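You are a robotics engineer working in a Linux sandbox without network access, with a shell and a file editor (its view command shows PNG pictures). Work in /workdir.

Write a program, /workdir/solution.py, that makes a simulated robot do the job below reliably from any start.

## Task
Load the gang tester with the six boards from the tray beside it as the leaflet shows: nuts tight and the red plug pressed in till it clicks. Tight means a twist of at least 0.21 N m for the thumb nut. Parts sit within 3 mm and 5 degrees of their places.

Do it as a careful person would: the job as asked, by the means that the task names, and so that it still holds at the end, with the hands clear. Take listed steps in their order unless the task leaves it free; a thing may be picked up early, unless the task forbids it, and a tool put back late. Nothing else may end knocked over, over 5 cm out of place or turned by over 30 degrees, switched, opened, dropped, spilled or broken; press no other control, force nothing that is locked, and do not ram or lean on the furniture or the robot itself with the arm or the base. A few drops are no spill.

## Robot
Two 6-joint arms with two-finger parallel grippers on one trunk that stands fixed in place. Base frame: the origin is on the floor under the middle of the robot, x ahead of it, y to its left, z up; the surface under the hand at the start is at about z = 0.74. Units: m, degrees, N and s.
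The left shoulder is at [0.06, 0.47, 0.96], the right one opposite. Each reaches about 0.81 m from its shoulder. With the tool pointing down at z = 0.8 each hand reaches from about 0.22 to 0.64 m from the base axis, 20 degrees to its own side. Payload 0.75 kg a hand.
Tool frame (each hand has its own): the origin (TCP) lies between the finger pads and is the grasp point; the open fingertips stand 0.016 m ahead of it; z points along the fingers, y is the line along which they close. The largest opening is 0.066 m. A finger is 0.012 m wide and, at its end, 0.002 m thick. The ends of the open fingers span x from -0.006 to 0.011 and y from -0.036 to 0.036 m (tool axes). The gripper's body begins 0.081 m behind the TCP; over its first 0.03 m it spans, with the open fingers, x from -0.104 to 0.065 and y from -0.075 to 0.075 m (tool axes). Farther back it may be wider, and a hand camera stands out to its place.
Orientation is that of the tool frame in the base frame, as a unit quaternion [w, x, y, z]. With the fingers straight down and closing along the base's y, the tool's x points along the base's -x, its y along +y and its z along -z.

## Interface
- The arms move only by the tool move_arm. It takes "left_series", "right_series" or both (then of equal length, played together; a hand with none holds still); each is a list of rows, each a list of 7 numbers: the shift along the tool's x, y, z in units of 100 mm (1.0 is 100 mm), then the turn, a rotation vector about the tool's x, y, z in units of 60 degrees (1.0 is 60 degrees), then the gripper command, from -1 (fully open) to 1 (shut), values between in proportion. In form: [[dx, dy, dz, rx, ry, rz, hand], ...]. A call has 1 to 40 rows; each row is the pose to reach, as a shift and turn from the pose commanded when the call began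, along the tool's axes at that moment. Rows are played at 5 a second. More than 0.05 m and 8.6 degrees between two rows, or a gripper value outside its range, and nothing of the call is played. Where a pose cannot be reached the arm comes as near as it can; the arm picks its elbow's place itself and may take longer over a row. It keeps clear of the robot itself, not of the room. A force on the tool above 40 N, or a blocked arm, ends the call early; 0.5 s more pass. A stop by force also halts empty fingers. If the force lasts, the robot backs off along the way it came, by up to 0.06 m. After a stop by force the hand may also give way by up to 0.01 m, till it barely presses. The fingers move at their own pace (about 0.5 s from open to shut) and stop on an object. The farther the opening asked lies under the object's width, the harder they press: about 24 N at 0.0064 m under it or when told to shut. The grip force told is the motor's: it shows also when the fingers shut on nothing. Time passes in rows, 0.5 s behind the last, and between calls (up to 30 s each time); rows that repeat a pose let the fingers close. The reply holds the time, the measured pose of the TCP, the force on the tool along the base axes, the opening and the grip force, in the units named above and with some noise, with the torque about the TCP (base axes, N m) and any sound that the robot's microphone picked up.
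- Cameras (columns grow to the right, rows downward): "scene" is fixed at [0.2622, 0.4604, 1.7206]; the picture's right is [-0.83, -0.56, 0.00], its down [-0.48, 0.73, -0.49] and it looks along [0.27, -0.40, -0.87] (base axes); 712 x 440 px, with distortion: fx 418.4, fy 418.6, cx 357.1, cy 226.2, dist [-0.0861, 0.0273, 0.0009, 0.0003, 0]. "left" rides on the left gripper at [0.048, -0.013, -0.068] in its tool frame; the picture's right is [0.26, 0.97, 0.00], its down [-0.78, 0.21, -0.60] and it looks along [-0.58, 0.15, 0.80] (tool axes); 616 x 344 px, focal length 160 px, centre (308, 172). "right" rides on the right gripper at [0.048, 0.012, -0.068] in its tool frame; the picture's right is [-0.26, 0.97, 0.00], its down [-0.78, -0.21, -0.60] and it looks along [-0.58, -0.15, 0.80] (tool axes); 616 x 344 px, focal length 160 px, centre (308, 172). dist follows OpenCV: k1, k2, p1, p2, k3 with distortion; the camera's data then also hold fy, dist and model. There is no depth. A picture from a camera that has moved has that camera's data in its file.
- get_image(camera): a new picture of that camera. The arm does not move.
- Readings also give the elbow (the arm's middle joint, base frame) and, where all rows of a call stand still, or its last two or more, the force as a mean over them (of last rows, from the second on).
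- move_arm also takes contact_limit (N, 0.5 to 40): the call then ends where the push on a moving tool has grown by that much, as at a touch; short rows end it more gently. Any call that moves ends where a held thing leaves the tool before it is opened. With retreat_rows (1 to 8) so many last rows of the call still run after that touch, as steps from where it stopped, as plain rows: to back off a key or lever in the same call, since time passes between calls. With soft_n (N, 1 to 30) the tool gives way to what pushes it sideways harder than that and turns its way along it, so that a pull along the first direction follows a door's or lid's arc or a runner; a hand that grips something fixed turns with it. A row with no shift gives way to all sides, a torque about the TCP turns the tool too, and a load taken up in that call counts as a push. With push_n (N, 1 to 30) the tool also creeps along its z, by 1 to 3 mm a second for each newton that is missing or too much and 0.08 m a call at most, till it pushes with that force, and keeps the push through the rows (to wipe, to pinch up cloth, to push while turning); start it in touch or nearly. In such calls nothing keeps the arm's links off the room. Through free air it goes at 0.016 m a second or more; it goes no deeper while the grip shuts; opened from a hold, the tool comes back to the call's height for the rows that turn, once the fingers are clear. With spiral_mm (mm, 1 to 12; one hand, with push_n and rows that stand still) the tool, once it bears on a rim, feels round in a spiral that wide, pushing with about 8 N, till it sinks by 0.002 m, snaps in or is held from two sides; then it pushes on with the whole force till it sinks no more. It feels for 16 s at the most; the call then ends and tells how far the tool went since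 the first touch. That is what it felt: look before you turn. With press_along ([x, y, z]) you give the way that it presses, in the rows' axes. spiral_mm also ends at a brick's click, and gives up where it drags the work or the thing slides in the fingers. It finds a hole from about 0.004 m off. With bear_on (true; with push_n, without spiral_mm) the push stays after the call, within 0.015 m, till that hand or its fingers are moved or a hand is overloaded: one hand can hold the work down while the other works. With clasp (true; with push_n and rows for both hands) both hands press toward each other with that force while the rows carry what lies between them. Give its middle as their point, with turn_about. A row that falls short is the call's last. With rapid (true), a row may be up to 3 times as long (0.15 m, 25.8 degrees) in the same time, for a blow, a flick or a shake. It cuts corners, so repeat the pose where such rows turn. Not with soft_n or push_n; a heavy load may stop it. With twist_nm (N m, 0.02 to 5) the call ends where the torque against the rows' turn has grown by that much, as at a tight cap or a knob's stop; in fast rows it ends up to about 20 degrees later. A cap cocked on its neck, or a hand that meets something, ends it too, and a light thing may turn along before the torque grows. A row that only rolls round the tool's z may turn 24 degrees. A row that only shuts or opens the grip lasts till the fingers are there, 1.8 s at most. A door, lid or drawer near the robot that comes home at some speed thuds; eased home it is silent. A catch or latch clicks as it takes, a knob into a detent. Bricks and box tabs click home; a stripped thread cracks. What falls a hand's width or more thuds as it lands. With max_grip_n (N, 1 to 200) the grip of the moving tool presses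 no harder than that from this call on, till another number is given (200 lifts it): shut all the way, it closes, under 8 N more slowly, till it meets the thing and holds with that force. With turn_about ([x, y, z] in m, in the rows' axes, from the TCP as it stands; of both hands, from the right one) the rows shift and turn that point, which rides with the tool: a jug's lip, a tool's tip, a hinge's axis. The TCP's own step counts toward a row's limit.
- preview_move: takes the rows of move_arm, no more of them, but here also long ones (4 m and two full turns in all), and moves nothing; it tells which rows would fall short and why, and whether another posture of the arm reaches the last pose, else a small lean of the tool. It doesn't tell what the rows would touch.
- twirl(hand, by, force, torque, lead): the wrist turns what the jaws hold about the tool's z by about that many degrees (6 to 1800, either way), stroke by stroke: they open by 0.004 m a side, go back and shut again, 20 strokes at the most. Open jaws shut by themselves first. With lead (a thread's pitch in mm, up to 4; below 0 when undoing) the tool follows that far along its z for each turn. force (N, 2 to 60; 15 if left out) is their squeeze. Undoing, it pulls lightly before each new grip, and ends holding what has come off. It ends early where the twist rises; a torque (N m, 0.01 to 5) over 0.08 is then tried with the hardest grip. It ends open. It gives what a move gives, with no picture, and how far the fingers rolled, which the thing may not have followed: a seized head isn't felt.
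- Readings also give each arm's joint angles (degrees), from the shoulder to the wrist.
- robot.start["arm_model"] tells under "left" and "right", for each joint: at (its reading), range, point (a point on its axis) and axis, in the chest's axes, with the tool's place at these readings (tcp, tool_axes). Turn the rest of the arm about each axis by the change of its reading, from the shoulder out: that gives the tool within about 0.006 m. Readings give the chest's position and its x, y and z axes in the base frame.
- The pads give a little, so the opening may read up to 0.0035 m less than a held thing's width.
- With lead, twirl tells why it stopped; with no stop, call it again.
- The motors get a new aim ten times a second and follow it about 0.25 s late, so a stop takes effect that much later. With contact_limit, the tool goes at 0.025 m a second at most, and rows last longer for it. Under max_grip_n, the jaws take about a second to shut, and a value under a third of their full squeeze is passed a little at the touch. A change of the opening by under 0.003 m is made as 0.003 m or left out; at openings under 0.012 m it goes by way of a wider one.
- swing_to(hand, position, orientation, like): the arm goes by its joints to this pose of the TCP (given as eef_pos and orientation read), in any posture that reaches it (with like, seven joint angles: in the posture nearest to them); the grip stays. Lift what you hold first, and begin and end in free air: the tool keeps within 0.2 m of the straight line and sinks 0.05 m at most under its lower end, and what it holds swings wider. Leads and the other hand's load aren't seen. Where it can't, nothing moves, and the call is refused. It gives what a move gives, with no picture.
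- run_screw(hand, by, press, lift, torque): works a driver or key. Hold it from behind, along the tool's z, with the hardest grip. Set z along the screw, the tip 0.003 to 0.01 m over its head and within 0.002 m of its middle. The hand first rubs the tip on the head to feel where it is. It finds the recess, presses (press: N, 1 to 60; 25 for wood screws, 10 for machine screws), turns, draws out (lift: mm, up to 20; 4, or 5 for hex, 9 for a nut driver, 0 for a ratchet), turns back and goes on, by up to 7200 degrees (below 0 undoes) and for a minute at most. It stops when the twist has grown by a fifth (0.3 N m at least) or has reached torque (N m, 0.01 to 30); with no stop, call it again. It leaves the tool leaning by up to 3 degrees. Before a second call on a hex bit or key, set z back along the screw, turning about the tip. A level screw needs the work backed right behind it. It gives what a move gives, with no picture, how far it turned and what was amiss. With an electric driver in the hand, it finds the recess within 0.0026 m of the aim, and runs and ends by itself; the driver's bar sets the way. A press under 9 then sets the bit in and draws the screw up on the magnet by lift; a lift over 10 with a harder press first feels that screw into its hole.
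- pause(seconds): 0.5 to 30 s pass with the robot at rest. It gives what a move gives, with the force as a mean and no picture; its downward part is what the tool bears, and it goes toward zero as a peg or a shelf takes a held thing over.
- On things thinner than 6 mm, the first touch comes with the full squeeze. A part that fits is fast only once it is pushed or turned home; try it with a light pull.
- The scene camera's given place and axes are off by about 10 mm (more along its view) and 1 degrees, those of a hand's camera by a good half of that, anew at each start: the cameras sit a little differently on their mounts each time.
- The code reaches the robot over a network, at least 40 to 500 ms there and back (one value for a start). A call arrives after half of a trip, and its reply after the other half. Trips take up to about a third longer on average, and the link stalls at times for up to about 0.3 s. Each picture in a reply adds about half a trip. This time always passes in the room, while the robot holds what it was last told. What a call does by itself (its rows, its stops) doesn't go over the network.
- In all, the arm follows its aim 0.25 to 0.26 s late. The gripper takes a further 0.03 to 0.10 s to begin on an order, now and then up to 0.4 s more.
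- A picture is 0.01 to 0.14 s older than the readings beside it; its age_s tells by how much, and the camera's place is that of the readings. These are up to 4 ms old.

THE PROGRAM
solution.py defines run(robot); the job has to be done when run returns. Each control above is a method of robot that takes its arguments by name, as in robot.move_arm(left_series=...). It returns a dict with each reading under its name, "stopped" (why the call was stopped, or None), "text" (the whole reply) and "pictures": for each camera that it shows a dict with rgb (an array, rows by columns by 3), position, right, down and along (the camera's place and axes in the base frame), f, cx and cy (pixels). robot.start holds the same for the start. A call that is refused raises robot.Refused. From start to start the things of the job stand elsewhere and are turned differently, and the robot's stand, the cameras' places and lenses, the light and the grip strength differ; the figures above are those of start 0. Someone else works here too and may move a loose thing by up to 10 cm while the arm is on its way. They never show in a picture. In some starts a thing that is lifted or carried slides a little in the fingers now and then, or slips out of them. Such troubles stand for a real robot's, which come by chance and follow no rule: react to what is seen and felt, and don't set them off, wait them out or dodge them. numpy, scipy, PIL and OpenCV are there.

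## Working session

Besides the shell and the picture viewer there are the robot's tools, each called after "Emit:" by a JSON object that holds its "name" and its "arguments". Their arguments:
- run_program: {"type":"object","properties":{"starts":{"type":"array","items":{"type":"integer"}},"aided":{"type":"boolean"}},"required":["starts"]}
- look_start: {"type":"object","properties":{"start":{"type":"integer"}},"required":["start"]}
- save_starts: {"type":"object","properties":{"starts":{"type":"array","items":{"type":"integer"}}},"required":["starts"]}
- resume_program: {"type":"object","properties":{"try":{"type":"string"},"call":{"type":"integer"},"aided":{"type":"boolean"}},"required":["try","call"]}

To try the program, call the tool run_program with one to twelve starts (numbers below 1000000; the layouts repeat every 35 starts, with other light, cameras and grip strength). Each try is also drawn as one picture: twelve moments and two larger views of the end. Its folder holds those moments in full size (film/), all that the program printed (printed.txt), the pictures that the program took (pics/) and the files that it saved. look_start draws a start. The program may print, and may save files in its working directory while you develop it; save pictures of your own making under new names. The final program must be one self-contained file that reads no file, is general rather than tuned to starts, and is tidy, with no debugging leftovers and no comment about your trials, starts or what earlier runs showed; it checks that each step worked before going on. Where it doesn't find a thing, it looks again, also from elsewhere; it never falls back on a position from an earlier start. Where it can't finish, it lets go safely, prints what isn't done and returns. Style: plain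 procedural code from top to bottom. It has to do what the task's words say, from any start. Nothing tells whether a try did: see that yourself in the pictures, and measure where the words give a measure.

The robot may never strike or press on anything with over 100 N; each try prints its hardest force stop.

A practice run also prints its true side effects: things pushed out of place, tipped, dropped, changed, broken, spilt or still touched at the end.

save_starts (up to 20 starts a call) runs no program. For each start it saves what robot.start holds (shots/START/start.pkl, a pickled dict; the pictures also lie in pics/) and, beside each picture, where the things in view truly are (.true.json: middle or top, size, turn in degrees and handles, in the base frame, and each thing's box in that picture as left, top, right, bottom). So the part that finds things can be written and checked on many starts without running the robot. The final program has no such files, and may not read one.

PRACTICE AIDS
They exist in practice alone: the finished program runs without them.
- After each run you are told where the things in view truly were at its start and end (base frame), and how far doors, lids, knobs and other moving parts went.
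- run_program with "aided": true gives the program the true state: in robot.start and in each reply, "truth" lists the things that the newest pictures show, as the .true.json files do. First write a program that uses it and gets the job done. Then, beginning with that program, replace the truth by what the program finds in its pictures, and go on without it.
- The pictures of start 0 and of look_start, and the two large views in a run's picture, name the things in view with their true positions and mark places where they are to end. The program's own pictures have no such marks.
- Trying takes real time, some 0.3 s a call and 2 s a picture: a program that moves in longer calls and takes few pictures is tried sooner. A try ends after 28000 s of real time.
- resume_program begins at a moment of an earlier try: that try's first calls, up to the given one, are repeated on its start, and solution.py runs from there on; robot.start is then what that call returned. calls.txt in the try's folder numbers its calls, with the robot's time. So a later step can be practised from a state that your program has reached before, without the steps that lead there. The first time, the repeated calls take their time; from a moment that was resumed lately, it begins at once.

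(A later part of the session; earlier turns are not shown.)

```bash
cd /workdir; cat src/p1*.py src/p2*.py
```

```text
"""Loads the gang tester: boards, probe heads, clamp bars, thumb nuts and the interlock plug.

Things are found by fitting solid models to the edges in the hand cameras' pictures. Poses are 4 x 4
matrices in the tester's frame: origin on the table under the middle stud, axes as the robot's base.
"""
from contextlib import suppress
from itertools import product
from types import SimpleNamespace as Record

import cv2
import numpy as np
from scipy.spatial import ConvexHull
from scipy.spatial.transform import Rotation


# ---------------------------------------------------------------- geometry

def rx(a):
    c, s = np.cos(np.radians(a)), np.sin(np.radians(a))
    return np.array([[1, 0, 0], [0, c, -s], [0, s, c]])


def ry(a):
    c, s = np.cos(np.radians(a)), np.sin(np.radians(a))
    return np.array([[c, 0, s], [0, 1, 0], [-s, 0, c]])


def rz(a):
    c, s = np.cos(np.radians(a)), np.sin(np.radians(a))
    return np.array([[c, -s, 0], [s, c, 0], [0, 0, 1]])


def frame(p=(0, 0, 0), R=np.eye(3)):
    T = np.eye(4)
    T[:3, :3], T[:3, 3] = R, p
    return T


def inv(T):
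    return frame(-T[:3, :3].T @ T[:3, 3], T[:3, :3].T)


def apply(T, p):
    return np.asarray(p) @ T[..., :3, :3].swapaxes(-1, -2) + (T[..., None, :3, 3] if T.ndim > 2 else T[:3, 3])


def nudge(x):
    """The pose for a shift (m) and a rotation vector (degrees)."""
    return frame(x[:3], Rotation.from_rotvec(x[3:], degrees=True).as_matrix())


def between(A, B):
    """The shift and rotation vector that lead from A to B, in A's axes."""
    D = inv(A) @ B
    return np.r_[D[:3, 3], Rotation.from_matrix(D[:3, :3]).as_rotvec(degrees=True)]


def raised(T, height):
    return frame([0, 0, height]) @ T


def heading(T):
    return np.degrees(np.arctan2(T[1, 0], T[0, 0]))


def unit(v):
    return v / (np.linalg.norm(v, axis=-1, keepdims=True) + 1e-12)


def tool_pose(p, yaw=0, pitch=0, roll=0):
    """A hand at p that points down, leaning its fingers by pitch toward the direction yaw."""
    return frame(p, rz(yaw) @ ry(180 - pitch) @ rz(roll))


# ---------------------------------------------------------------- the arms' kinematics, in the base frame

UPPER, FOREARM, HAND, BEND = 0.30594, 0.3, 0.1997, 11.31


def shoulder(side):
    return np.array([0.06, -0.47 * side, 0.96])


def forward(side, q):
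    A = rz(side * q[0])
    B = A @ ry(q[1] + q[2])
    R = B @ rz(side * q[3]) @ ry(q[4]) @ rz(side * q[5])
    return frame(shoulder(side) + UPPER * (A @ ry(q[1] + BEND))[:, 2] + FOREARM * B[:, 2] + HAND * R[:, 2], R)


def inverse(side, T):
    """Joint angles for a tool pose, elbow up. Out of reach, the elbow comes out straight."""
    w = T[:3, 3] - HAND * T[:3, 2] - shoulder(side)
    bend = np.arccos(np.clip((w @ w - UPPER ** 2 - FOREARM ** 2) / (2 * UPPER * FOREARM), -1, 1))
    rise = np.arctan2(np.hypot(w[0], w[1]), w[2]) - np.arctan2(FOREARM * np.sin(bend), UPPER + FOREARM * np.cos(bend))
    waist = np.arctan2(w[1], w[0])
    M = (rz(np.degrees(waist)) @ ry(np.degrees(rise + bend))).T @ T[:3, :3]
    q = [side * waist, rise, bend, side * np.arctan2(M[1, 2], M[0, 2]), np.arccos(np.clip(M[2, 2], -1, 1)),
         side * np.arctan2(M[2, 1], -M[2, 0])]
    return np.degrees(q) + [0, -BEND, BEND, 0, 0, 0]


def levers(side, q):
    """How far the upper arm, the forearm and the hand stick out, and the hand's pull on the wrist's first two joints."""
    A = rz(side * q[0])
    B = A @ ry(q[1] + q[2])
    C = B @ rz(side * q[3])
    hand = (C @ ry(q[4]))[:, 2]
    return np.array([np.sin(np.radians(q[1] + BEND)), B[:, 2] @ A[:, 0], hand @ A[:, 0],
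                     side * (hand[0] * B[1, 2] - hand[1] * B[0, 2]), hand[0] * C[1, 1] - hand[1] * C[0, 1]])


# ---------------------------------------------------------------- solid models, given in mm

WHITE, GREY, STEEL, CASE = (230, 228, 222), (180, 178, 172), (170, 170, 170), (185, 180, 170)
PLATE, PAD, PANEL, FOAM, DARK = (42, 40, 50), (66, 65, 82), (105, 105, 108), (56, 60, 70), (52, 55, 53)
TEAL, GREEN, BROWN, GOLD = (110, 165, 170), (165, 188, 145), (120, 82, 55), (205, 175, 90)
BLUE, RED, BLACK, RIM = (82, 136, 220), (200, 75, 68), (25, 22, 22), (82, 86, 95)
COLUMN, BAR_TOP = 0.082, 0.0882


def hull(points, colour, edges=True):
    return np.array(points, float) / 1000, np.array(colour, float), edges


def box(x0, x1, y0, y1, z0, z1, colour, edges=True):
    return hull(list(product((x0, x1), (y0, y1), (z0, z1))), colour, edges)


def prism(corners, z0, z1, colour, edges=True):
    return hull([(x, y, z) for x, y in corners for z in (z0, z1)], colour, edges)


def circle(x, y, r, n=16):
    return [(x + r * np.cos(a), y + r * np.sin(a)) for a in np.arange(n) * 2 * np.pi / n]


def rounded(x, y, a, b, r):
    return [(x + s * (a - r + r * np.cos(u)), y + t * (b - r + r * np.sin(u)))
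            for u in np.linspace(0, np.pi / 2, 5) for s, t in product((-1, 1), (-1, 1))]


def spot(corners, z, colour):
    return prism(corners, z - 0.3, z + 0.05, colour)


def moved(solids, T):
    return [(apply(T, p), colour, edges) for p, colour, edges in solids]


def build(solids, step):
    """A body of convex solids: their planes, and samples along the edges that show in pictures."""
    planes, samples = [], []
    for s, (p, _, edges) in enumerate(solids):
        h = ConvexHull(p)
        n = h.equations[:, :3]
        face = (n @ n.T > 0.9995).argmax(1)
        planes.append(h.equations[np.unique(face)])
        for i, k in product(range(len(n)), range(3)):
            j = h.neighbors[i, k]
            if i < j and face[i] != face[j]:
                a, b = p[np.delete(h.simplices[i], k)]
                count = max(1, round(np.linalg.norm(b - a) / step))
                samples += [(s, edges, *(a + (b - a) * (m + 0.5) / count), *(b - a), *n[i], *n[j]) for m in range(count)]
    samples, most = np.array(samples), max(map(len, planes))
    shown = samples[samples[:, 1] > 0]
    centre = np.array([(p.min(0) + p.max(0)) / 2 for p, _, _ in solids])
    corners = np.vstack([p for p, _, _ in solids])
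    return Record(planes=np.array([np.pad(q, ((0, most - len(q)), (0, 0)), 'edge') for q in planes]), centre=centre,
                  radius=np.array([np.linalg.norm(s[0] - c, axis=1).max() for s, c in zip(solids, centre)]),
                  colour=np.array([s[1] for s in solids]), corners=corners, size=np.linalg.norm(corners, axis=1).max(),
                  bounds=(corners.min(0), corners.max(0)),
                  skin=np.vstack([corners, samples[::int(0.003 / step) + 1, 2:5]]), solid=shown[:, 0].astype(int),
                  point=shown[:, 2:5], tangent=unit(shown[:, 5:8]), n1=shown[:, 8:11], n2=shown[:, 11:14])


def tester_solids():
    nest = [box(5.9, 23.1, -23.9, 23.9, 46, 55.5, GREY), box(27.2, 104.9, -21.9, 21.9, 46, 51.8, PAD),
            box(23.2, 40.2, 28.7, 33.9, 46, 55.3, WHITE), box(23.2, 40.2, -33.9, -28.7, 46, 55.3, WHITE),
            box(108.8, 114, -33.9, 33.9, 46, 55.3, WHITE), box(90, 114, 28.7, 33.9, 46, 55.3, WHITE),
            box(76.8, 114, -33.9, -11.7, 46, 55.3, WHITE)]
    nest += [prism(circle(14.6, y, 1.8, 6), 55, 67.5, STEEL, False) for y in (-13, 13)]
    solids = [box(-123.6, 123.6, -128.4, 125.5, 38.3, 46, PLATE), box(-123.6, 123.6, -169.6, -128.4, 38.3, 45.6, PANEL),
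              box(-123.6, 123.6, -169.6, 125.5, 0, 38.3, CASE, False)]
    for y in (COLUMN, 0, -COLUMN):
        solids += moved(nest, frame([0, y, 0])) + moved(nest, frame([0, y, 0], rz(180)))
        solids += moved([prism(circle(0, 0, 3.6, 8), 46, 78, PANEL, False), prism(circle(0, 0, 4.1, 12), 78, 102.5, STEEL)],
                        frame([0, y, 0]))
    solids += [box(-76.8, -42.8, y, y + 2.3, 45, 55.9, BLACK) for y in (-160.9, -139)]
    return solids + [box(x, x + 2.3, -160.9, -136.7, 45, 55.9, BLACK) for x in (-76.8, -45.1)]


def board_solids():
    return [prism([(-42, -25), (-39, -28), (10.1, -28), (10.1, 28), (-39, 28), (-42, 25)], 0, 1.6, GREEN),
            prism([(10.1, -11), (39, -11), (42, -8), (42, 25), (39, 28), (10.1, 28)], 0, 1.6, GREEN),
            prism(rounded(26.9, 8.5, 12.2, 17.5, 10.6), 1.6, 6.3, DARK), spot(rounded(26.9, 8.5, 8.1, 13.4, 7.6), 6.3, (170, 190, 160)),
            box(-1.7, 10.4, -27.2, -13.3, 1.6, 6.9, DARK), box(-19.9, -12, 8, 16, 1.6, 2, DARK),
            box(-29.2, -24.8, -11, -5, 1.6, 2, DARK), box(0.2, 3.9, 16.6, 21.5, 1.6, 2, DARK)]


def head_solids():
    solids = [box(-25, -11.6, -21.9, 21.9, 0.3, 18.7, BROWN), box(-11.6, 25, -21.9, 21.9, 3.2, 18.7, BROWN)]
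    for s in (-1, 1):
        solids.append(hull([(x, s * y, z) for x in (-7.7, 23.6) for y, z in ((12.7, 18), (16.5, 18), (14.2, 23), (16.5, 23))], BROWN))
        solids.append(spot(circle(-18.4, s * 13, 2.2, 12), 18.7, BLACK))
        solids += [spot(circle(-2.8 + 8.5 * i, s * y, 1.5, 8), 18.7, GOLD) for i in range(4) for y in (3.9, 19.5)]
    return solids


def tray_solids():
    solids = [box(-129.5, 129.5, y, y + 10, 0, 62, RIM) for y in (-135, 125)] + [box(-66, 65, -125, 125, 0, 22, FOAM, False)]
    solids += [box(x, x + 10, -135, 135, 0, 62, RIM) for x in (-129.5, 119.5)]
    for x0, x1 in ((-120, -66), (-39, 39), (65, 120)):
        solids.append(box(x0, x1, -125, 125, 0, 35, FOAM, False))
        solids += [box(x0, x1, y0, y1, 30, 39, FOAM, False) for y0, y1 in ((-125, -105), (-43, -31), (31, 43), (105, 125))]
    return solids


def finger_solids(s):
    def cut(x, z, thickness):
        return [(x, s * 0.1 * (16 - z), z), (x, s * (0.1 * (16 - z) + thickness), z)]
    return [hull(cut(-0.44, 16, 1.9) + cut(9.44, 16, 1.9) + cut(20.2, -38, 20.4) + cut(-19.7, -38, 20.4), DARK),
            hull(cut(21, -37, 21) + cut(-20, -37, 21) + cut(-26.5, -57, 24) + cut(30.5, -48, 24) + cut(31.5, -60, 24)
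                 + cut(-20.5, -85, 24) + cut(19.5, -85, 24), DARK, False),
            hull(cut(13, -10, 12.5) + cut(-9, -10, 12.5) + cut(19, -37, 25) + cut(-19, -37, 25) + cut(-20, -70, 29) + cut(20, -70, 29),
                 DARK, False)]


TESTER = build(tester_solids(), 0.0025)
TABLE = build([box(-340, 330, -700, 700, -20, 0, TEAL, False)], 1)
LEAFLET = build([hull([(x, y, z) for x, z in ((160, 0), (330, 0), (320, 265)) for y in (-310, 270)], WHITE, False)], 1)
FINGERS = {s: build(finger_solids(s), 0.001) for s in (-1, 1)}
PALM = build([box(-36, 32, -76, 76, -112, -78, DARK), box(-34, 34, -34, 34, -235, -112, DARK),
              hull([(x, y, z) for x, z in ((30, -84), (48, -70), (61, -74), (68, -87), (55, -97)) for y in (-24, 24)], DARK),
              hull([(x, y, z) for x, z in ((-36, -116), (-97, -95), (-112, -126), (-76, -149)) for y in (-25, 25)], DARK)], 0.008)
BODY = dict(
    board=build(board_solids(), 0.0012),
    head=build(head_solids(), 0.0012),
    bar=build([box(-50, 50, -12, 12, 0, 11.8, BLUE), spot(circle(0, 0, 4.6), 11.8, (12, 25, 60))], 0.0012),
    nut=build([prism(circle(0, 0, 13.7, 20), 3.9, 15, DARK), prism(circle(0, 0, 11), 0, 3.9, DARK),
               spot(circle(0, 0, 6), 15, GOLD), spot(circle(0, 0, 3.9), 15.05, BLACK)], 0.0012),
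    plug=build([hull([(x * (15.2 - e), y * (10.6 - e), z) for x, y in product((-1, 1), (-1, 1))
                      for z, e in ((12.7, 0), (32, 0), (34.1, 1.8))], RED), box(-13.8, 13.8, -9, 9, 0, 12.7, RED)], 0.0012),
    tray=build(tray_solids(), 0.004),
    stand=build([box(-300, 205, -650, 650, 700, 840, DARK, False)], 1))
POCKETS = [frame([x, y, 0]) for x in (-0.052, 0.052) for y in (-0.0737, 0, 0.0737)]


def fingers(T, gap):
    return [(FINGERS[s], T @ frame([0, s * gap / 2, 0])) for s in (-1, 1)]


def beyond(body, p):
    """How far points in a body's frame lie outside the box round it."""
    return np.maximum(body.bounds[0] - p, p - body.bounds[1]).max(1)


def depth_in(p, body, limit):
    """How near any of the points in its frame comes to a body, at most limit; below zero inside it."""
    p = p[beyond(body, p) < limit]
    if not len(p):
        return limit
    i, s = np.nonzero((p * p).sum(1)[:, None] - 2 * p @ body.centre.T + (body.centre ** 2).sum(1) < (body.radius + limit) ** 2)
    return (np.einsum('nfk,nk->nf', body.planes[s, :, :3], p[i]) + body.planes[s, :, 3]).max(1).min(initial=limit)


def clearance(movers, scene, limit):
    """The least distance between two lists of placed bodies, at most limit."""
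    for a, A in movers:
        points = apply(A, a.skin)
        low, high = points.min(0), points.max(0)
        gaps = [np.maximum(low - B[:3, 3], B[:3, 3] - high).max() - b.size for b, B in scene]
        for b, B in (pair for pair, gap in zip(scene, gaps) if gap < limit):
            p = (points - B[:3, 3]) @ B[:3, :3]
            if beyond(b, p).min() < limit + 0.004:
                limit = min(depth_in(p, b, limit), depth_in(apply(inv(A) @ B, b.skin), a, limit))
            if limit < 0:
                return limit
    return limit
```

```bash
cd /workdir; cat src/p3*.py src/p4*.py src/p5*.py
```

```text
# ---------------------------------------------------------------- fitting bodies to pictures

def pixel(view, p):
    return view.f * p[..., :2] / np.maximum(p[..., 2:], 1e-3) + view.centre


def rays(view, uv):
    return unit(np.c_[(np.asarray(uv, float) - view.centre) / view.f, np.ones(len(uv))])


def inside(view, uv, margin=2):
    h, w = view.rgb.shape[:2]
    return (uv[..., 0] > margin) & (uv[..., 0] < w - 1 - margin) & (uv[..., 1] > margin) & (uv[..., 1] < h - 1 - margin)


def sample(image, uv):
    flat = uv.reshape(-1, 2).astype(np.float32)
    grid = np.pad(flat, ((0, -len(flat) % 256 + 256), (0, 0))).reshape(-1, 256, 2)
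    out = cv2.remap(image, grid, None, cv2.INTER_LINEAR, borderMode=cv2.BORDER_REPLICATE)
    return out.reshape(grid.shape[0] * 256, -1)[:len(flat)].reshape(*uv.shape[:-1], *image.shape[2:])


def cast(view, scene, uv):
    """What each pixel's ray meets first: distance, body, solid and shaded colour."""
    sight = rays(view, uv)
    middle = unit(sight.sum(0))
    spread = np.arccos(np.clip((sight @ middle).min(initial=1), -1, 1))
    depth, owner, solid = np.full(len(uv), 9.0), np.full(len(uv), -1), np.full(len(uv), -1)
    colour = np.zeros((len(uv), 3))
    for k, (body, T) in enumerate(scene):
        local = inv(T) @ view.pose
        eye = local[:3, 3]
        c = (body.centre - eye) @ local[:3, :3]
        far = np.linalg.norm(c, axis=1)
        near = np.flatnonzero((far < body.radius) | (np.arccos(np.clip(c @ middle / far, -1, 1))
                                                     < spread + np.arcsin(np.minimum(body.radius / far, 1))))
        r, s = np.nonzero(far[near] ** 2 - np.maximum(sight @ c[near].T, 0) ** 2 < body.radius[near] ** 2)
        if not len(r):
            continue
        s, planes = near[s], body.planes
        rate = np.einsum('nfk,nk->nf', planes[s, :, :3], sight[r] @ local[:3, :3].T) + 1e-12
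        t = -(planes[..., :3] @ eye + planes[..., 3])[s] / rate
        entering = np.where(rate < 0, t, -9)
        face, first = entering.argmax(1), entering.max(1)
        hit = np.flatnonzero((first > 0) & (first < np.where(rate > 0, t, 9).min(1)) & (first < depth[r]))
        hit = hit[np.argsort(-first[hit])]
        r, s = r[hit], s[hit]
        depth[r], owner[r], solid[r] = first[hit], k, s
        colour[r] = body.colour[s] * (0.72 + 0.28 * planes[s, face[hit], :3] @ T[2, :3])[:, None]
    return depth, owner, solid, colour


def outline(view, body, T, others, backdrop=None, most=1000):
    """The visible edge samples of a body, each with the step in colour that is expected across it."""
    to_camera = inv(view.pose) @ T
    sight = inv(to_camera)[:3, 3] - body.point
    front1, front2 = (body.n1 * sight).sum(1) > 0, (body.n2 * sight).sum(1) > 0
    sharp = (body.n1 * body.n2).sum(1) < 0.8
    p = apply(to_camera, body.point)
    uv = pixel(view, p)
    keep = np.flatnonzero(((front1 != front2) | (front1 & sharp)) & (p[:, 2] > 0.015) & inside(view, uv))
    keep = keep[np.linspace(0, len(keep) - 1, min(len(keep), 2 * most)).astype(int)]
    p, uv = p[keep], uv[keep]
    normal = unit(pixel(view, p + 1e-4 * body.tangent[keep] @ to_camera[:3, :3].T) - uv) @ [[0, 1], [-1, 0]]
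    found = cast(view, [(body, T)] + others, np.vstack([uv + k * normal for k in (-0.6, 0.6, -1.6, 1.6)]))
    depth, owner, solid, colour = (np.stack(np.split(a, 4)) for a in found)
    distance = np.linalg.norm(p, axis=1)
    own = (owner == 0) & (solid == body.solid[keep])
    intricate = np.array([False] + [other is not TABLE and other is not BODY['tray'] for other, _ in others] + [False])
    hidden = (depth < distance + np.where(intricate[owner], 0.007, -0.008)) & ~own
    if backdrop is not None:
        colour[owner < 0], owner[owner < 0] = backdrop, 0
    step = colour[3] - colour[2]
    good = ((own & (depth > distance - 0.006))[:2].any(0) & ~hidden.any(0) & (owner >= 0).all(0)
            & (np.linalg.norm(step, axis=1) > 30) & ((step * (colour[1] - colour[0])).sum(1) > 0.3 * (step * step).sum(1)))
    return Record(point=body.point[keep[good]], uv=uv[good], normal=normal[good], step=step[good])


def measure(view, edges, span):
    """Where each edge sample truly lies along its normal, and how clearly it shows."""
    k = np.arange(-span - 2, span + 3)
    line = edges.uv[:, None] + k[:, None] * edges.normal[:, None]
    side = (edges.normal @ [[0, 1], [-1, 0]])[:, None]
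    profile = np.einsum('nkc,nc->nk', sum(sample(view.rgb, line + a * side) for a in (-1, 0, 1)) / 3, unit(edges.step))
    g = (profile[:, 2:] - profile[:, :-2]) / np.linalg.norm(edges.step, axis=1)[:, None]
    peak = (g[:, 1:-1] >= g[:, 2:]) & (g[:, 1:-1] > g[:, :-2])
    merit = np.clip(g[:, 1:-1], 0, 0.7) * peak * np.exp(-0.5 * (k[2:-2] / (span + 0.5)) ** 2)
    i, n = merit.argmax(1) + 1, np.arange(len(g))
    a, b, c = g[n, i - 1], g[n, i], g[n, i + 1]
    shift = k[i + 1] + np.clip((c - a) / np.maximum(4 * b - 2 * a - 2 * c, 1e-6), -0.5, 0.5)
    return edges.uv + shift[:, None] * edges.normal, np.clip((merit.max(1) - 0.1) / 0.3, 0, 1)


def fit(view, body, T, others, sigma, spans=(5, 3, 2), prior=None, backdrop=None):
    """Slide a body, held to a prior pose by sigma, till its edges lie on those of the picture.

    Gives the pose, the share of its edge samples that were found, their count, and the information in them.
    """
    prior, stiff = T if prior is None else prior, 1 / np.square(sigma)
    for span in spans:
        edges = outline(view, body, T, others, backdrop)
        if len(edges.uv) < 12:
            return Record(pose=T, share=0.0, count=0, info=np.zeros((6, 6)))
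        target, clear = measure(view, edges, span)
        for scale in span * np.array([1, 0.6, 0.4, 0.3]):
            to_camera = inv(view.pose) @ T
            p = apply(to_camera, edges.point)
            miss = ((pixel(view, p) - target) * edges.normal).sum(1)
            pull = np.c_[edges.normal, -(edges.normal * p[:, :2]).sum(1) / p[:, 2]] * view.f / p[:, 2:] @ to_camera[:3, :3]
            J = np.c_[pull, np.radians(np.cross(edges.point, pull))]
            weight = clear / (1 + (miss / scale) ** 2) ** 2
            info = J.T @ (J * weight[:, None])
            T = T @ nudge(-np.linalg.solve(info + np.diag(stiff), J.T @ (weight * miss) + stiff * between(prior, T)))
    return Record(pose=T, share=np.mean((clear > 0.2) & (np.abs(miss) < 1)), count=len(miss), info=info)


def search(view, body, T, others, poses, blur=1.5, backdrop=None):
    """How well the body's edges, as they show at T, agree with the picture at each of many poses near it."""
    edges = outline(view, body, T, others, backdrop, most=300)
    if len(edges.uv) < 12:
        return np.zeros(len(poses))
    if blur not in view.slopes:
        soft = cv2.GaussianBlur(view.rgb, (0, 0), blur)
        view.slopes[blur] = [cv2.Sobel(soft, -1, dx, 1 - dx, scale=blur * 0.3) for dx in (1, 0)]
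    want = edges.step / (edges.step ** 2).sum(1)[:, None]
    merits = []
    for some in np.array_split(np.asarray(poses), len(poses) // 300 + 1):
        uv = pixel(view, apply(inv(view.pose) @ some, edges.point))
        g = sum((sample(slope, uv) * want).sum(2) * n for slope, n in zip(view.slopes[blur], edges.normal.T))
        merits.append((np.clip(g, -0.2, 0.6) * inside(view, uv)).mean(1))
    return np.concatenate(merits)


# ---------------------------------------------------------------- where a hand truly is

# An arm's errors: joint offsets, sag, gains, the base against the tester, the fingers against the wrist.
ERROR = np.r_[[2.5] * 6, 0, 0.5, 0.5, 0.5, 0.5, 0, [0.015] * 6, 0.03, 0.03, 0.008, 0.7, 0.7, 3, [0.0015] * 3, [0.5] * 3]
DRIFT = np.r_[[0.1, 0.12, 0.15, 0.2, 0.2, 0.2], np.zeros(24)]
OPEN = build([solid for s in (-1, 1) for solid in moved(finger_solids(s)[:2], frame([0, 0.033 * s, 0]))], 0.001)
FIXED = [(TESTER, np.eye(4)), (TABLE, np.eye(4))]


def slack(arm, q, error):
    upper, fore, _, twist, tilt = levers(arm.side, q)
    return error[:6] + error[6:12] * [0, upper + fore, fore, twist, tilt, 0] + error[12:18] * (q - [35, 40, 60, 0, 60, 0])


def locate(arm, q=None, error=None):
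    """The true pose of the fingers at these readings of the joints."""
    q, error = arm.q if q is None else q, arm.error if error is None else error
    return nudge(error[18:24]) @ arm.base @ forward(arm.side, q + slack(arm, q, error)) @ nudge(error[24:])


def joints(arm, T):
    """The readings at which the fingers truly have this pose."""
    q = inverse(arm.side, inv(nudge(arm.error[18:24]) @ arm.base) @ T @ inv(nudge(arm.error[24:])))
    return q - slack(arm, q - arm.error[:6], arm.error)


def snap(arm):
    """A picture from the hand's camera, its colours evened out by those of the table."""
    picture = arm.robot.get_image(camera=arm.name)['pictures'][arm.name]
    rgb = picture['rgb'].astype(np.float32)
    r, g, b = rgb.transpose(2, 0, 1)
    table = (g > 1.2 * r) & (b > 1.2 * r) & (np.abs(b - 1.03 * g) < 0.2 * g) & (g > 60)
    if table.sum() > 5000:
        arm.balance = (TEAL / np.median(rgb[table], 0)).astype(np.float32)
    axes = Rotation.from_matrix(np.transpose([picture['right'], picture['down'], picture['along']])).as_matrix()
    return Record(rgb=rgb * arm.balance, f=picture['f'], centre=np.array([picture['cx'], picture['cy']]) - 0.5, slopes={},
                  q=arm.q, gap=arm.gap, pose=inv(forward(arm.side, arm.q)) @ frame(picture['position'], axes))


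def find_fingers(view):
    """Fit the open fingers to a picture whose pose is the camera's given place on the hand."""
    T, backdrop = np.eye(4), (150, 170, 170)
    for step, blur in ((0.004, 3), (0.0015, 1.5)):
        poses = [frame(step * np.array(d)) @ T for d in product(range(-4, 5), repeat=3)]
        T = poses[search(view, OPEN, T, [], poses, blur, backdrop).argmax()]
    found = fit(view, OPEN, T, [], [0.01] * 3 + [0.15] * 3, (4, 3, 2, 2), np.eye(4), backdrop)
    return found.share, inv(found.pose) @ view.pose


def learn(arm, view, things=()):
    """Place the picture by the tester in it, and correct the arm's errors by that. Tells whether the tester showed."""
    T = locate(arm, view.q)
    view.pose = T @ arm.eye
    others = [(TABLE, np.eye(4))] + fingers(T, view.gap) + list(things)
    H = np.transpose([between(np.eye(4), T @ inv(locate(arm, view.q, arm.error + d))) for d in 1e-4 * np.eye(len(ERROR))]) / 1e-4
    arm.doubt += np.diag((DRIFT * min(1, 0.2 + np.abs(view.q - arm.seen_at).max() / 30)) ** 2)
    arm.seen_at = view.q
    spread = H @ arm.doubt @ H.T
    starts = [np.eye(4)]
    if np.trace(spread[3:, 3:]) > 1:
        poses = np.array([nudge(x) for x in np.random.default_rng(0).multivariate_normal(np.zeros(6), spread, 4000)])
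        starts = poses[np.argsort(-search(view, TESTER, np.eye(4), others, poses, 2.5))[:5]]
    found = max((fit(view, TESTER, S, others, [0.02] * 3 + [4] * 3, (5, 3, 2, 2)) for S in starts), key=lambda f: f.share)
    if found.share < (0.5 if found.count > 350 else 0.68) or found.count < 180:
        return False
    noise = np.linalg.inv(found.info * 150 / found.count + np.diag([1e2] * 3 + [1e-3] * 3))
    gain = arm.doubt @ H.T @ np.linalg.inv(spread + noise)
    arm.error = arm.error + gain @ between(np.eye(4), found.pose)
    arm.doubt = arm.doubt - gain @ H @ arm.doubt
    view.pose = locate(arm, view.q) @ arm.eye
    return True


# ---------------------------------------------------------------- finding things

# For each kind: the turn after which it looks the same, its patch's size, the edge samples that must show.
LOOKS = dict(board=(360, 0.02, 200), head=(360, 0.014, 180), bar=(180, 0.016, 180), nut=(10, 0.009, 70), plug=(180, 0.009, 60))
LYING = [0.01, 0.01, 0.002, 0.4, 0.4, 10]
IN_TRAY, ON_TABLE = 0.036, dict(board=0.004, head=0, bar=0, nut=0, plug=0)


def placed(things, without=None):
    return [(BODY[t.kind], t.pose) for t in things if t is not without and t.state != 'held']


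def apart(A, B):
    return np.linalg.norm(A[:2, 3] - B[:2, 3])


def level(T):
    return frame(T[:3, 3], rz(heading(T)))


def coloured(kind, rgb):
    r, g, b = np.moveaxis(rgb, -1, 0)
    return dict(board=(g > 1.1 * b) & (g > 1.04 * r) & (g > 110) & (r > 0.75 * g), head=(r > 1.08 * g) & (g > 0.55 * r) & (g > 1.1 * b),
                bar=(b > 1.3 * g) & (b > 2 * r), nut=rgb.max(-1) < 105, plug=(r > 1.7 * g) & (r > 1.6 * b))[kind]


def patches(view, kind, floor, scene):
    """Points on a level where the picture has a patch of a thing's colour and size that the scene doesn't explain."""
    step, top = LOOKS[kind][1] / 4, 0.8 * BODY[kind].corners[:, 2].max()
    grid = np.stack(np.meshgrid(np.arange(-0.35, 0.26, step), np.arange(-0.62, 0.58, step), [floor + top]), -1)[:, :, 0]
    p = apply(inv(view.pose), grid)
    uv = pixel(view, p)
    match = coloured(kind, sample(view.rgb, uv)) & inside(view, uv) & (p[..., 2] > 0.02)
    if match.any():
        match[match] = cast(view, scene, uv[match])[0] > np.linalg.norm(p[match], axis=1) + 0.001
    match = match.astype(np.float32)
    merit = cv2.GaussianBlur(match, (0, 0), 4) - cv2.GaussianBlur(match, (0, 0), 9)
    peak = (merit >= cv2.dilate(merit, np.ones((9, 9)))) & (merit > 0.09)
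    return (grid[peak] - [0, 0, top])[np.argsort(-merit[peak])[:10]]


def recognise(view, kind, T, scene):
    """The best fit of a thing near a pose, however it is turned about the upright."""
    body, (turn, size, least), tries = BODY[kind], LOOKS[kind], []
    steps = product(range(-11, 12) if kind == 'bar' else range(-4, 5), range(-4, 5), (-5, 0, 5))
    shifts = np.array([frame([x * size / 5, y * size / 5, 0], rz(a)) for x, y, a in steps])
    for yaw in range(0, turn, 15):
        S = frame(T[:3, 3], rz(yaw) @ T[:3, :3])
        merit = search(view, body, S, scene, S @ shifts, 1.3)
        tries.append((merit.max(), S @ shifts[merit.argmax()]))
    tries = [fit(view, body, S, scene, LYING, (3, 2, 2)) for _, S in sorted(tries, key=lambda t: -t[0])[:4]]
    return max(tries, key=lambda f: f.share * min(f.count, least))


def convincing(kind, found):
    return found.share > 0.68 and found.count >= LOOKS[kind][2]


def refit(view, thing, scene):
    """The best fit of a thing near its known pose; a head is tried both ways round."""
    turns = (0, 180) if thing.kind == 'head' else (0,)
    return max((fit(view, BODY[thing.kind], thing.pose @ frame(R=rz(a)), scene, LYING) for a in turns), key=lambda f: f.share)


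def loose(things, kind):
    return [t for t in things if t.kind == kind and t.state == 'loose']


def update(things, view, kind):
    """Bring the loose things of a kind up to date from a picture: refit the known, add the new, drop the gone."""
    known, (_, size, least) = loose(things, kind), LOOKS[kind]
    rest = FIXED + view.hand + placed(t for t in things if t.kind != kind or t.state != 'loose')
    fits = [refit(view, thing, rest + placed(known, thing)) for thing in known]
    for thing, found in zip(known, fits):
        if found.count >= least and found.share < 0.5:
            thing.merit = 0
    sure = [f.pose for f in fits if f.share > 0.8]
    explained = rest + [(BODY[kind], T) for T in sure] + [(LEAFLET, np.eye(4))]
    for p in [p for floor in [ON_TABLE[kind]] + [IN_TRAY] * (kind == 'board') for p in patches(view, kind, floor, explained)]:
        if not any(apart(T, frame(p)) < size for T in sure):
            fits.append(recognise(view, kind, frame(p), rest + placed(t for t in known if apart(t.pose, frame(p)) > 2 * size)))
            sure += [fits[-1].pose] * int(fits[-1].share > 0.85)
    for found in sorted((f for f in fits if convincing(kind, f)), key=lambda f: -f.share * min(f.count, 2 * least)):
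        sight = unit(found.pose[:3, 3] - view.pose[:3, 3])
        near = [t for t in known if apart(t.pose, found.pose) < 2 * size
                or np.linalg.norm(np.cross(t.pose[:3, 3] - view.pose[:3, 3], sight)) < size]
        if not near:
            near.append(Record(kind=kind, state='loose', merit=0, view=None))
            known += near
            things += near
        merit = found.share ** 3 * found.count / np.linalg.norm(found.pose[:3, 3] - view.pose[:3, 3])
        if near[0].view is not view and merit > 0.4 * near[0].merit:
            near[0].pose, near[0].merit, near[0].view = found.pose, merit, view
    things[:] = [t for t in things if t.merit > 0]
    if kind == 'board':
        update_tray(things, view)


def update_tray(things, view):
    """Put the tray where its pockets hold the boards that lie at its height, and its rim fits the picture."""
    boards = [t for t in loose(things, 'board') if abs(t.pose[2, 3] - IN_TRAY) < 0.008]
    fresh = [t for t in boards if t.view is view]
    if fresh:
        T = level(max(fresh, key=lambda t: t.merit).pose)
        poses = [raised(T, -IN_TRAY) @ inv(pocket) for pocket in POCKETS]
        trays = [t for t in things if t.kind == 'tray']
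        merit = [sum(apart(P @ pocket, t.pose) < 0.01 for pocket, t in product(POCKETS, boards))
                 + search(view, BODY['tray'], P, FIXED + view.hand, [P], 2.5)[0] + 0.2 * any(apart(P, t.pose) < 0.01 for t in trays) for P in poses]
        things[:] = [t for t in things if t.kind != 'tray'] + [Record(kind='tray', state='fixed', merit=1, view=view, pose=poses[np.argmax(merit)])]
```

```bash
cd /workdir; cat src/p6*.py src/p7*.py
```

```text
# ---------------------------------------------------------------- moving an arm

LOWEST, HIGHEST = np.array([-100, -60, 20, -120, 12, -171]), np.array([100, 68, 165, 120, 122, 171])

STIFFNESS = np.array([4.6, 4.6, 13.6, 1.5, 2.7, 1.5])


class Trouble(Exception):
    """A step that didn't work."""


def lag(side, q, sense, push=0):
    """How far the joints trail their command: by gravity, by friction against the way they last moved, by a push down."""
    upper, fore, hand, twist, tilt = levers(side, q)
    sag = [0, 0.891 * upper + 0.963 * fore + 0.118 * hand - 0.3, 0.159 + 0.254 * fore + 0.046 * hand, 0.374 * twist, 0.206 * tilt, 0]
    outer = FOREARM * fore + HAND * hand
    give = np.array([0, UPPER * upper + outer, outer, HAND * twist, HAND * tilt, 0]) / STIFFNESS
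    return sag - push * give - sense * [0.05, 0.288 + 0.41 * upper + 0.27 * fore, 0.33, 0.13, 0.155, 0.146]


def note(arm, reply):
    turn = Rotation.from_quat(np.roll(reply[arm.name + '_orientation'], -1))
    arm.q = inverse(arm.side, frame(reply[arm.name + '_eef_pos'], turn.as_matrix()))
    arm.gap, arm.force, arm.torque = (np.array(reply[arm.name + key]) for key in ('_finger_gap', '_ft_force', '_torque'))
    arm.stopped, arm.heard = reply.get('stopped'), arm.heard + str(reply.get('heard') or '')


def anchor(arm):
    """Command the arm to just where it is, so that it presses on nothing and its command is known."""
    arm.goal, arm.sense = arm.q, np.zeros(6)
    q = arm.q - lag(arm.side, arm.q, arm.sense)
    arm.aim = forward(arm.side, q)
    turn = np.roll(Rotation.from_matrix(arm.aim[:3, :3]).as_quat(), 1)
    with suppress(arm.robot.Refused):
        note(arm, arm.robot.swing_to(hand=arm.name, position=arm.aim[:3, 3].tolist(), orientation=turn.tolist(),
                                     like=np.insert(q, 2, 0).tolist()))


def send(arm, aims, **options):
    for start in range(0, len(aims), 40):
        some = aims[start:start + 40]
        rows = [[*(between(arm.aim, aim) / [0.1, 0.1, 0.1, 60, 60, 60]).tolist(), arm.grip] for aim in some]
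        note(arm, arm.robot.move_arm(**{arm.name + '_series': rows}, **options))
        arm.aim = some[-1]
        if arm.stopped:
            reason = arm.stopped
            anchor(arm)
            raise Trouble(reason)


def play(arm, path, step=0.035, touching=False, push=0):
    """Lead the joints along a path with their lag made up for, in rows of about the given length.

    Where the hand is touching, its command stays as it is, and it may push down with so many newtons.
    """
    aims, aim = [arm.aim], arm.aim
    for q, load in zip(path, np.broadcast_to(push, len(path))):
        arm.sense = np.where(np.abs(q - arm.goal) > [0.03, 0.06, 0.1, 0.15, 0.15, 0.15], np.sign(q - arm.goal), arm.sense)
        for p in np.linspace(arm.goal, q, int(np.abs(q - arm.goal).max() / max(0.2, 12 * step)) + 2):
            before, aim = aim, forward(arm.side, p - lag(arm.side, p, arm.sense, load))
            d = between(aims[-1], aim)
            if before is not aims[-1] and (np.linalg.norm(d[:3]) > step or np.linalg.norm(d[3:]) > min(8, 300 * step)):
                aims.append(before)
        arm.goal = q
    send(arm, aims[1:] + [aim, aim])
    if not touching:
        arm.goal = arm.q


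def within_reach(arm, T, elbow=LOWEST[2] + 2):
    """The joints for a pose; where that would stretch the elbow too far, the hand leans outward."""
    for _ in range(50):
        q = joints(arm, T)
        if q[2] > elbow:
            break
        outward = T[:3, 3] - apply(arm.base, shoulder(arm.side))
        T = frame(T[:3, 3], Rotation.from_rotvec(0.006 * unit(np.cross(T[:3, 2], outward))).as_matrix() @ T[:3, :3])
    return q


def straight(arm, A, B, elbow=LOWEST[2] + 2):
    d = between(A, B)
    count = int(max(np.linalg.norm(d[:3]) / 0.015, np.linalg.norm(d[3:]) / 8)) + 1
    return [within_reach(arm, A @ nudge(d * (k + 1) / count), elbow) for k in range(count)]


def upward(arm, q, height):
    """The way straight up from a posture, without stretching the arm much farther."""
    A = locate(arm, q)
    return [q] + straight(arm, A, raised(A, height), np.clip(q[2] - 1, LOWEST[2] + 2, 40))


def slide(arm, T, step=0.012, touching=False):
    play(arm, straight(arm, locate(arm, arm.goal), T), step, touching)


def ease(arm):
    """Take any push off the hand."""
    arm.goal, arm.sense = arm.q, np.zeros(6)
    play(arm, [arm.q])


def set_fingers(arm, gap, **options):
    """Open to a gap, or shut with 0, while the arm holds still."""
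    arm.grip = float(np.clip(1 - gap / 0.033, -1, 1))
    send(arm, [arm.aim] * 2, **options)


def hand_bodies(arm, T):
    return [(PALM, T)] + fingers(T, arm.gap) + ([(BODY[arm.load.kind], T @ arm.held)] if arm.load else [])


def obstacles(things, without=None):
    return FIXED + [(LEAFLET, np.eye(4))] + placed(things, without)


def travel(arm, things, q):
    """Go to a posture: up, across and down, no higher than it takes to clear everything."""
    anchor(arm)
    start, end, scene = locate(arm)[2, 3], locate(arm, q)[2, 3], obstacles(things)
    best = Record(room=-1)
    for height in np.arange(max(start, end), 0.32, 0.02).tolist() or [end]:
        rise, fall = upward(arm, arm.q, height - start), upward(arm, q, height - end)[::-1]
        room = 0.02
        for p in np.linspace(rise[-1], fall[0], int(np.abs((rise[-1] - fall[0]) * [1, 1, 1, 0.3, 0.3, 0.2]).max() / 1.2) + 3):
            room = clearance(hand_bodies(arm, locate(arm, p)), scene, room) if room > best.room else room
        if room > best.room:
            best = Record(room=room, path=rise + fall)
        if room > 0.0199:
            break
    if best.room < 0.003:
        raise Trouble('no free way for the arm')
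    play(arm, best.path)


# ---------------------------------------------------------------- choosing a grip

# For each kind: the ways to grip it (place along it, turn, width), their height, how low the fingertips go,
# and how far above its seat it first meets something.
GRASP = dict(board=Record(ways=[(0, 0, 0.056), (-0.004, 0, 0.056), (-0.02, 0, 0.056)], z=0.0008, low=-0.003, entry=0.004),
             head=Record(ways=[(-0.008, 0, 0.0438), (-0.014, 0, 0.0438), (0, 0, 0.0438), (0, 90, 0.05)], z=0.012, low=0.003, entry=0.010),
             bar=Record(ways=[(0, 0, 0.024), (0.025, 0, 0.024), (-0.025, 0, 0.024)], z=0.007, low=0.002, entry=0.025),
             nut=Record(ways=[(0, 0, 0.0276)], z=0.0095, low=0.002, entry=0.0075),
             plug=Record(ways=[(0, 0, 0.0212), (0, 90, 0.0304)], z=0.024, low=0.014, entry=0.005))
TIP, SPARE, HOVER = np.array([[-0.004, 0, 0.016], [0.010, 0, 0.016]]), 0.012, 0.009


def grip_pose(kind, x, yaw, pitch, roll):
    """The hand's pose in a thing's frame, its fingers passing through the grip's place down to the lowest level allowed."""
    spec = GRASP[kind]
    T = tool_pose([x, 0, spec.z], yaw, pitch, roll) @ frame([-0.003, 0, 0])
    return T @ frame([0, 0, (spec.low - apply(T, TIP)[:, 2].min()) / T[2, 2]])


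def opening(width):
    return min(width + SPARE, 0.066)


def alike(kind, T):
    """The poses in which a thing looks as it does at T."""
    return [T @ frame(R=rz(a)) for a in range(0, 360, max(LOOKS[kind][0], 20))]


def stance(arm, T, height):
    """A cost for working at a pose and above it, by the joints' nearness to their limits; infinite if out of reach."""
    q = np.array([joints(arm, raised(T, h)) for h in (0, height)])
    if (q < LOWEST).any() or (q > HIGHEST).any() or q[:, 2].min() < 33:
        return np.inf
    return max(0, 44 - q[:, 2].min()) ** 2 / 30 + max(0, np.abs(q[:, 5]).max() - 160) / 10


def crowding(width, T, scene):
    """A cost for how near the open hand comes to other things on its way down to a pose."""
    room = 0.008
    for h in (0, 0.015, 0.035):
        S = raised(T, h)
        room = clearance(fingers(S, opening(width)), scene, room) if room > 0 else room
        room = clearance([(PALM, S)], scene, room + 0.004) - 0.004 if room > 0 else room
    return np.inf if room < 0.0005 else (0.008 - room) * 250


def best_source(arm, things, G, width, sources):
    """The cost, the thing and its pose, for the source that is easiest to take with a given grip."""
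    best = (np.inf, None, None)
    for cost, thing, S in sorted(((stance(arm, S @ G, 0.02), t, S) for t, S in sources), key=lambda start: start[0]):
        if cost < best[0] - 0.4:
            best = min(best, (cost + crowding(width, S @ G, obstacles(things, thing)), thing, S), key=lambda start: start[0])
    return best


def choose_grip(arms, things, kind, sources, targets):
    """The best way for one arm to take one of the sources, each a thing and its pose, to one of the targets."""
    ends, best = [], Record(cost=np.inf)
    for arm, (rank, (x, yaw, width)), pitch, roll in product(arms, enumerate(GRASP[kind].ways), range(-51, 52, 3), (0, 180)):
        G = grip_pose(kind, x, yaw, pitch, roll)
        sight = np.degrees(np.arccos(unit(apply(G, arm.eye[:3, 3]) - [x, 0, 0])[2]))
        cost, way = abs(pitch) / 20 + max(0, sight - 25) / 15 + rank / 3, Record(arm=arm, G=G, width=width, start=(0,))
        ends += [(cost + stance(arm, D @ G, GRASP[kind].entry + HOVER), way, D) for D in targets]
    for cost, way, D in sorted(ends, key=lambda end: end[0]):
        if cost + way.start[0] < best.cost - 0.4:
            cost += crowding(way.width, D @ way.G, obstacles(things))
        if cost + way.start[0] < best.cost - 0.4:
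            way.start = way.start if way.start[1:] else best_source(way.arm, things, way.G, way.width, sources)
            if cost + way.start[0] < best.cost:
                best = Record(cost=cost + way.start[0], thing=way.start[1], source=way.start[2], target=D, **vars(way))
    return best


def free_spots(things, kind):
    """Poses on the table in front of the tester, where both arms can take a thing with any grip."""
    spots = [frame([x, y, ON_TABLE[kind]], rz(yaw)) for x, y in product((-0.21, -0.25), (0.03, 0.11, -0.05)) for yaw in range(0, 360, 30)]
    return [T for T in spots if clearance([(BODY[kind], T)], [(TESTER, np.eye(4))] + placed(things), 0.021) > 0.02]


def plan(arms, things, kind, targets):
    """The next carry for a seat: straight there, or else to a spot from which a better grip can be had."""
    sources = [(thing, T) for thing in loose(things, kind) for T in alike(kind, level(thing.pose))]
    direct = choose_grip(arms, things, kind, sources, targets)
    if direct.cost < 4.5:
        return direct
    onward = choose_grip(arms, things, kind, [(None, T) for T in free_spots(things, kind)], targets)
    if direct.cost <= onward.cost + 2.5:
        return direct
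    relay = choose_grip(arms, things, kind, sources, alike(kind, onward.source))
    return relay if relay.cost < np.inf else direct


def seats():
    """Where everything belongs, in the order of the leaflet; what is hard to reach comes first in each step."""
    nests = [frame([0, COLUMN * k, 0], rz(a)) for k, a in ((1, 0), (0, 180), (1, 180), (0, 0), (-1, 0), (-1, 180))]
    columns = (0, COLUMN, -COLUMN)
    return ([('board', nest @ frame([0.066, 0, 0.0555])) for nest in nests]
            + [('head', nests[k] @ frame([0.033, 0, 0.0577])) for k in (3, 1, 0, 2, 4, 5)]
            + [('bar', frame([0, y, 0.0764])) for y in columns] + [('nut', frame([0, y, 0.0955])) for y in columns]
            + [('plug', frame([-0.0598, -0.1488, 0.046]))])
```

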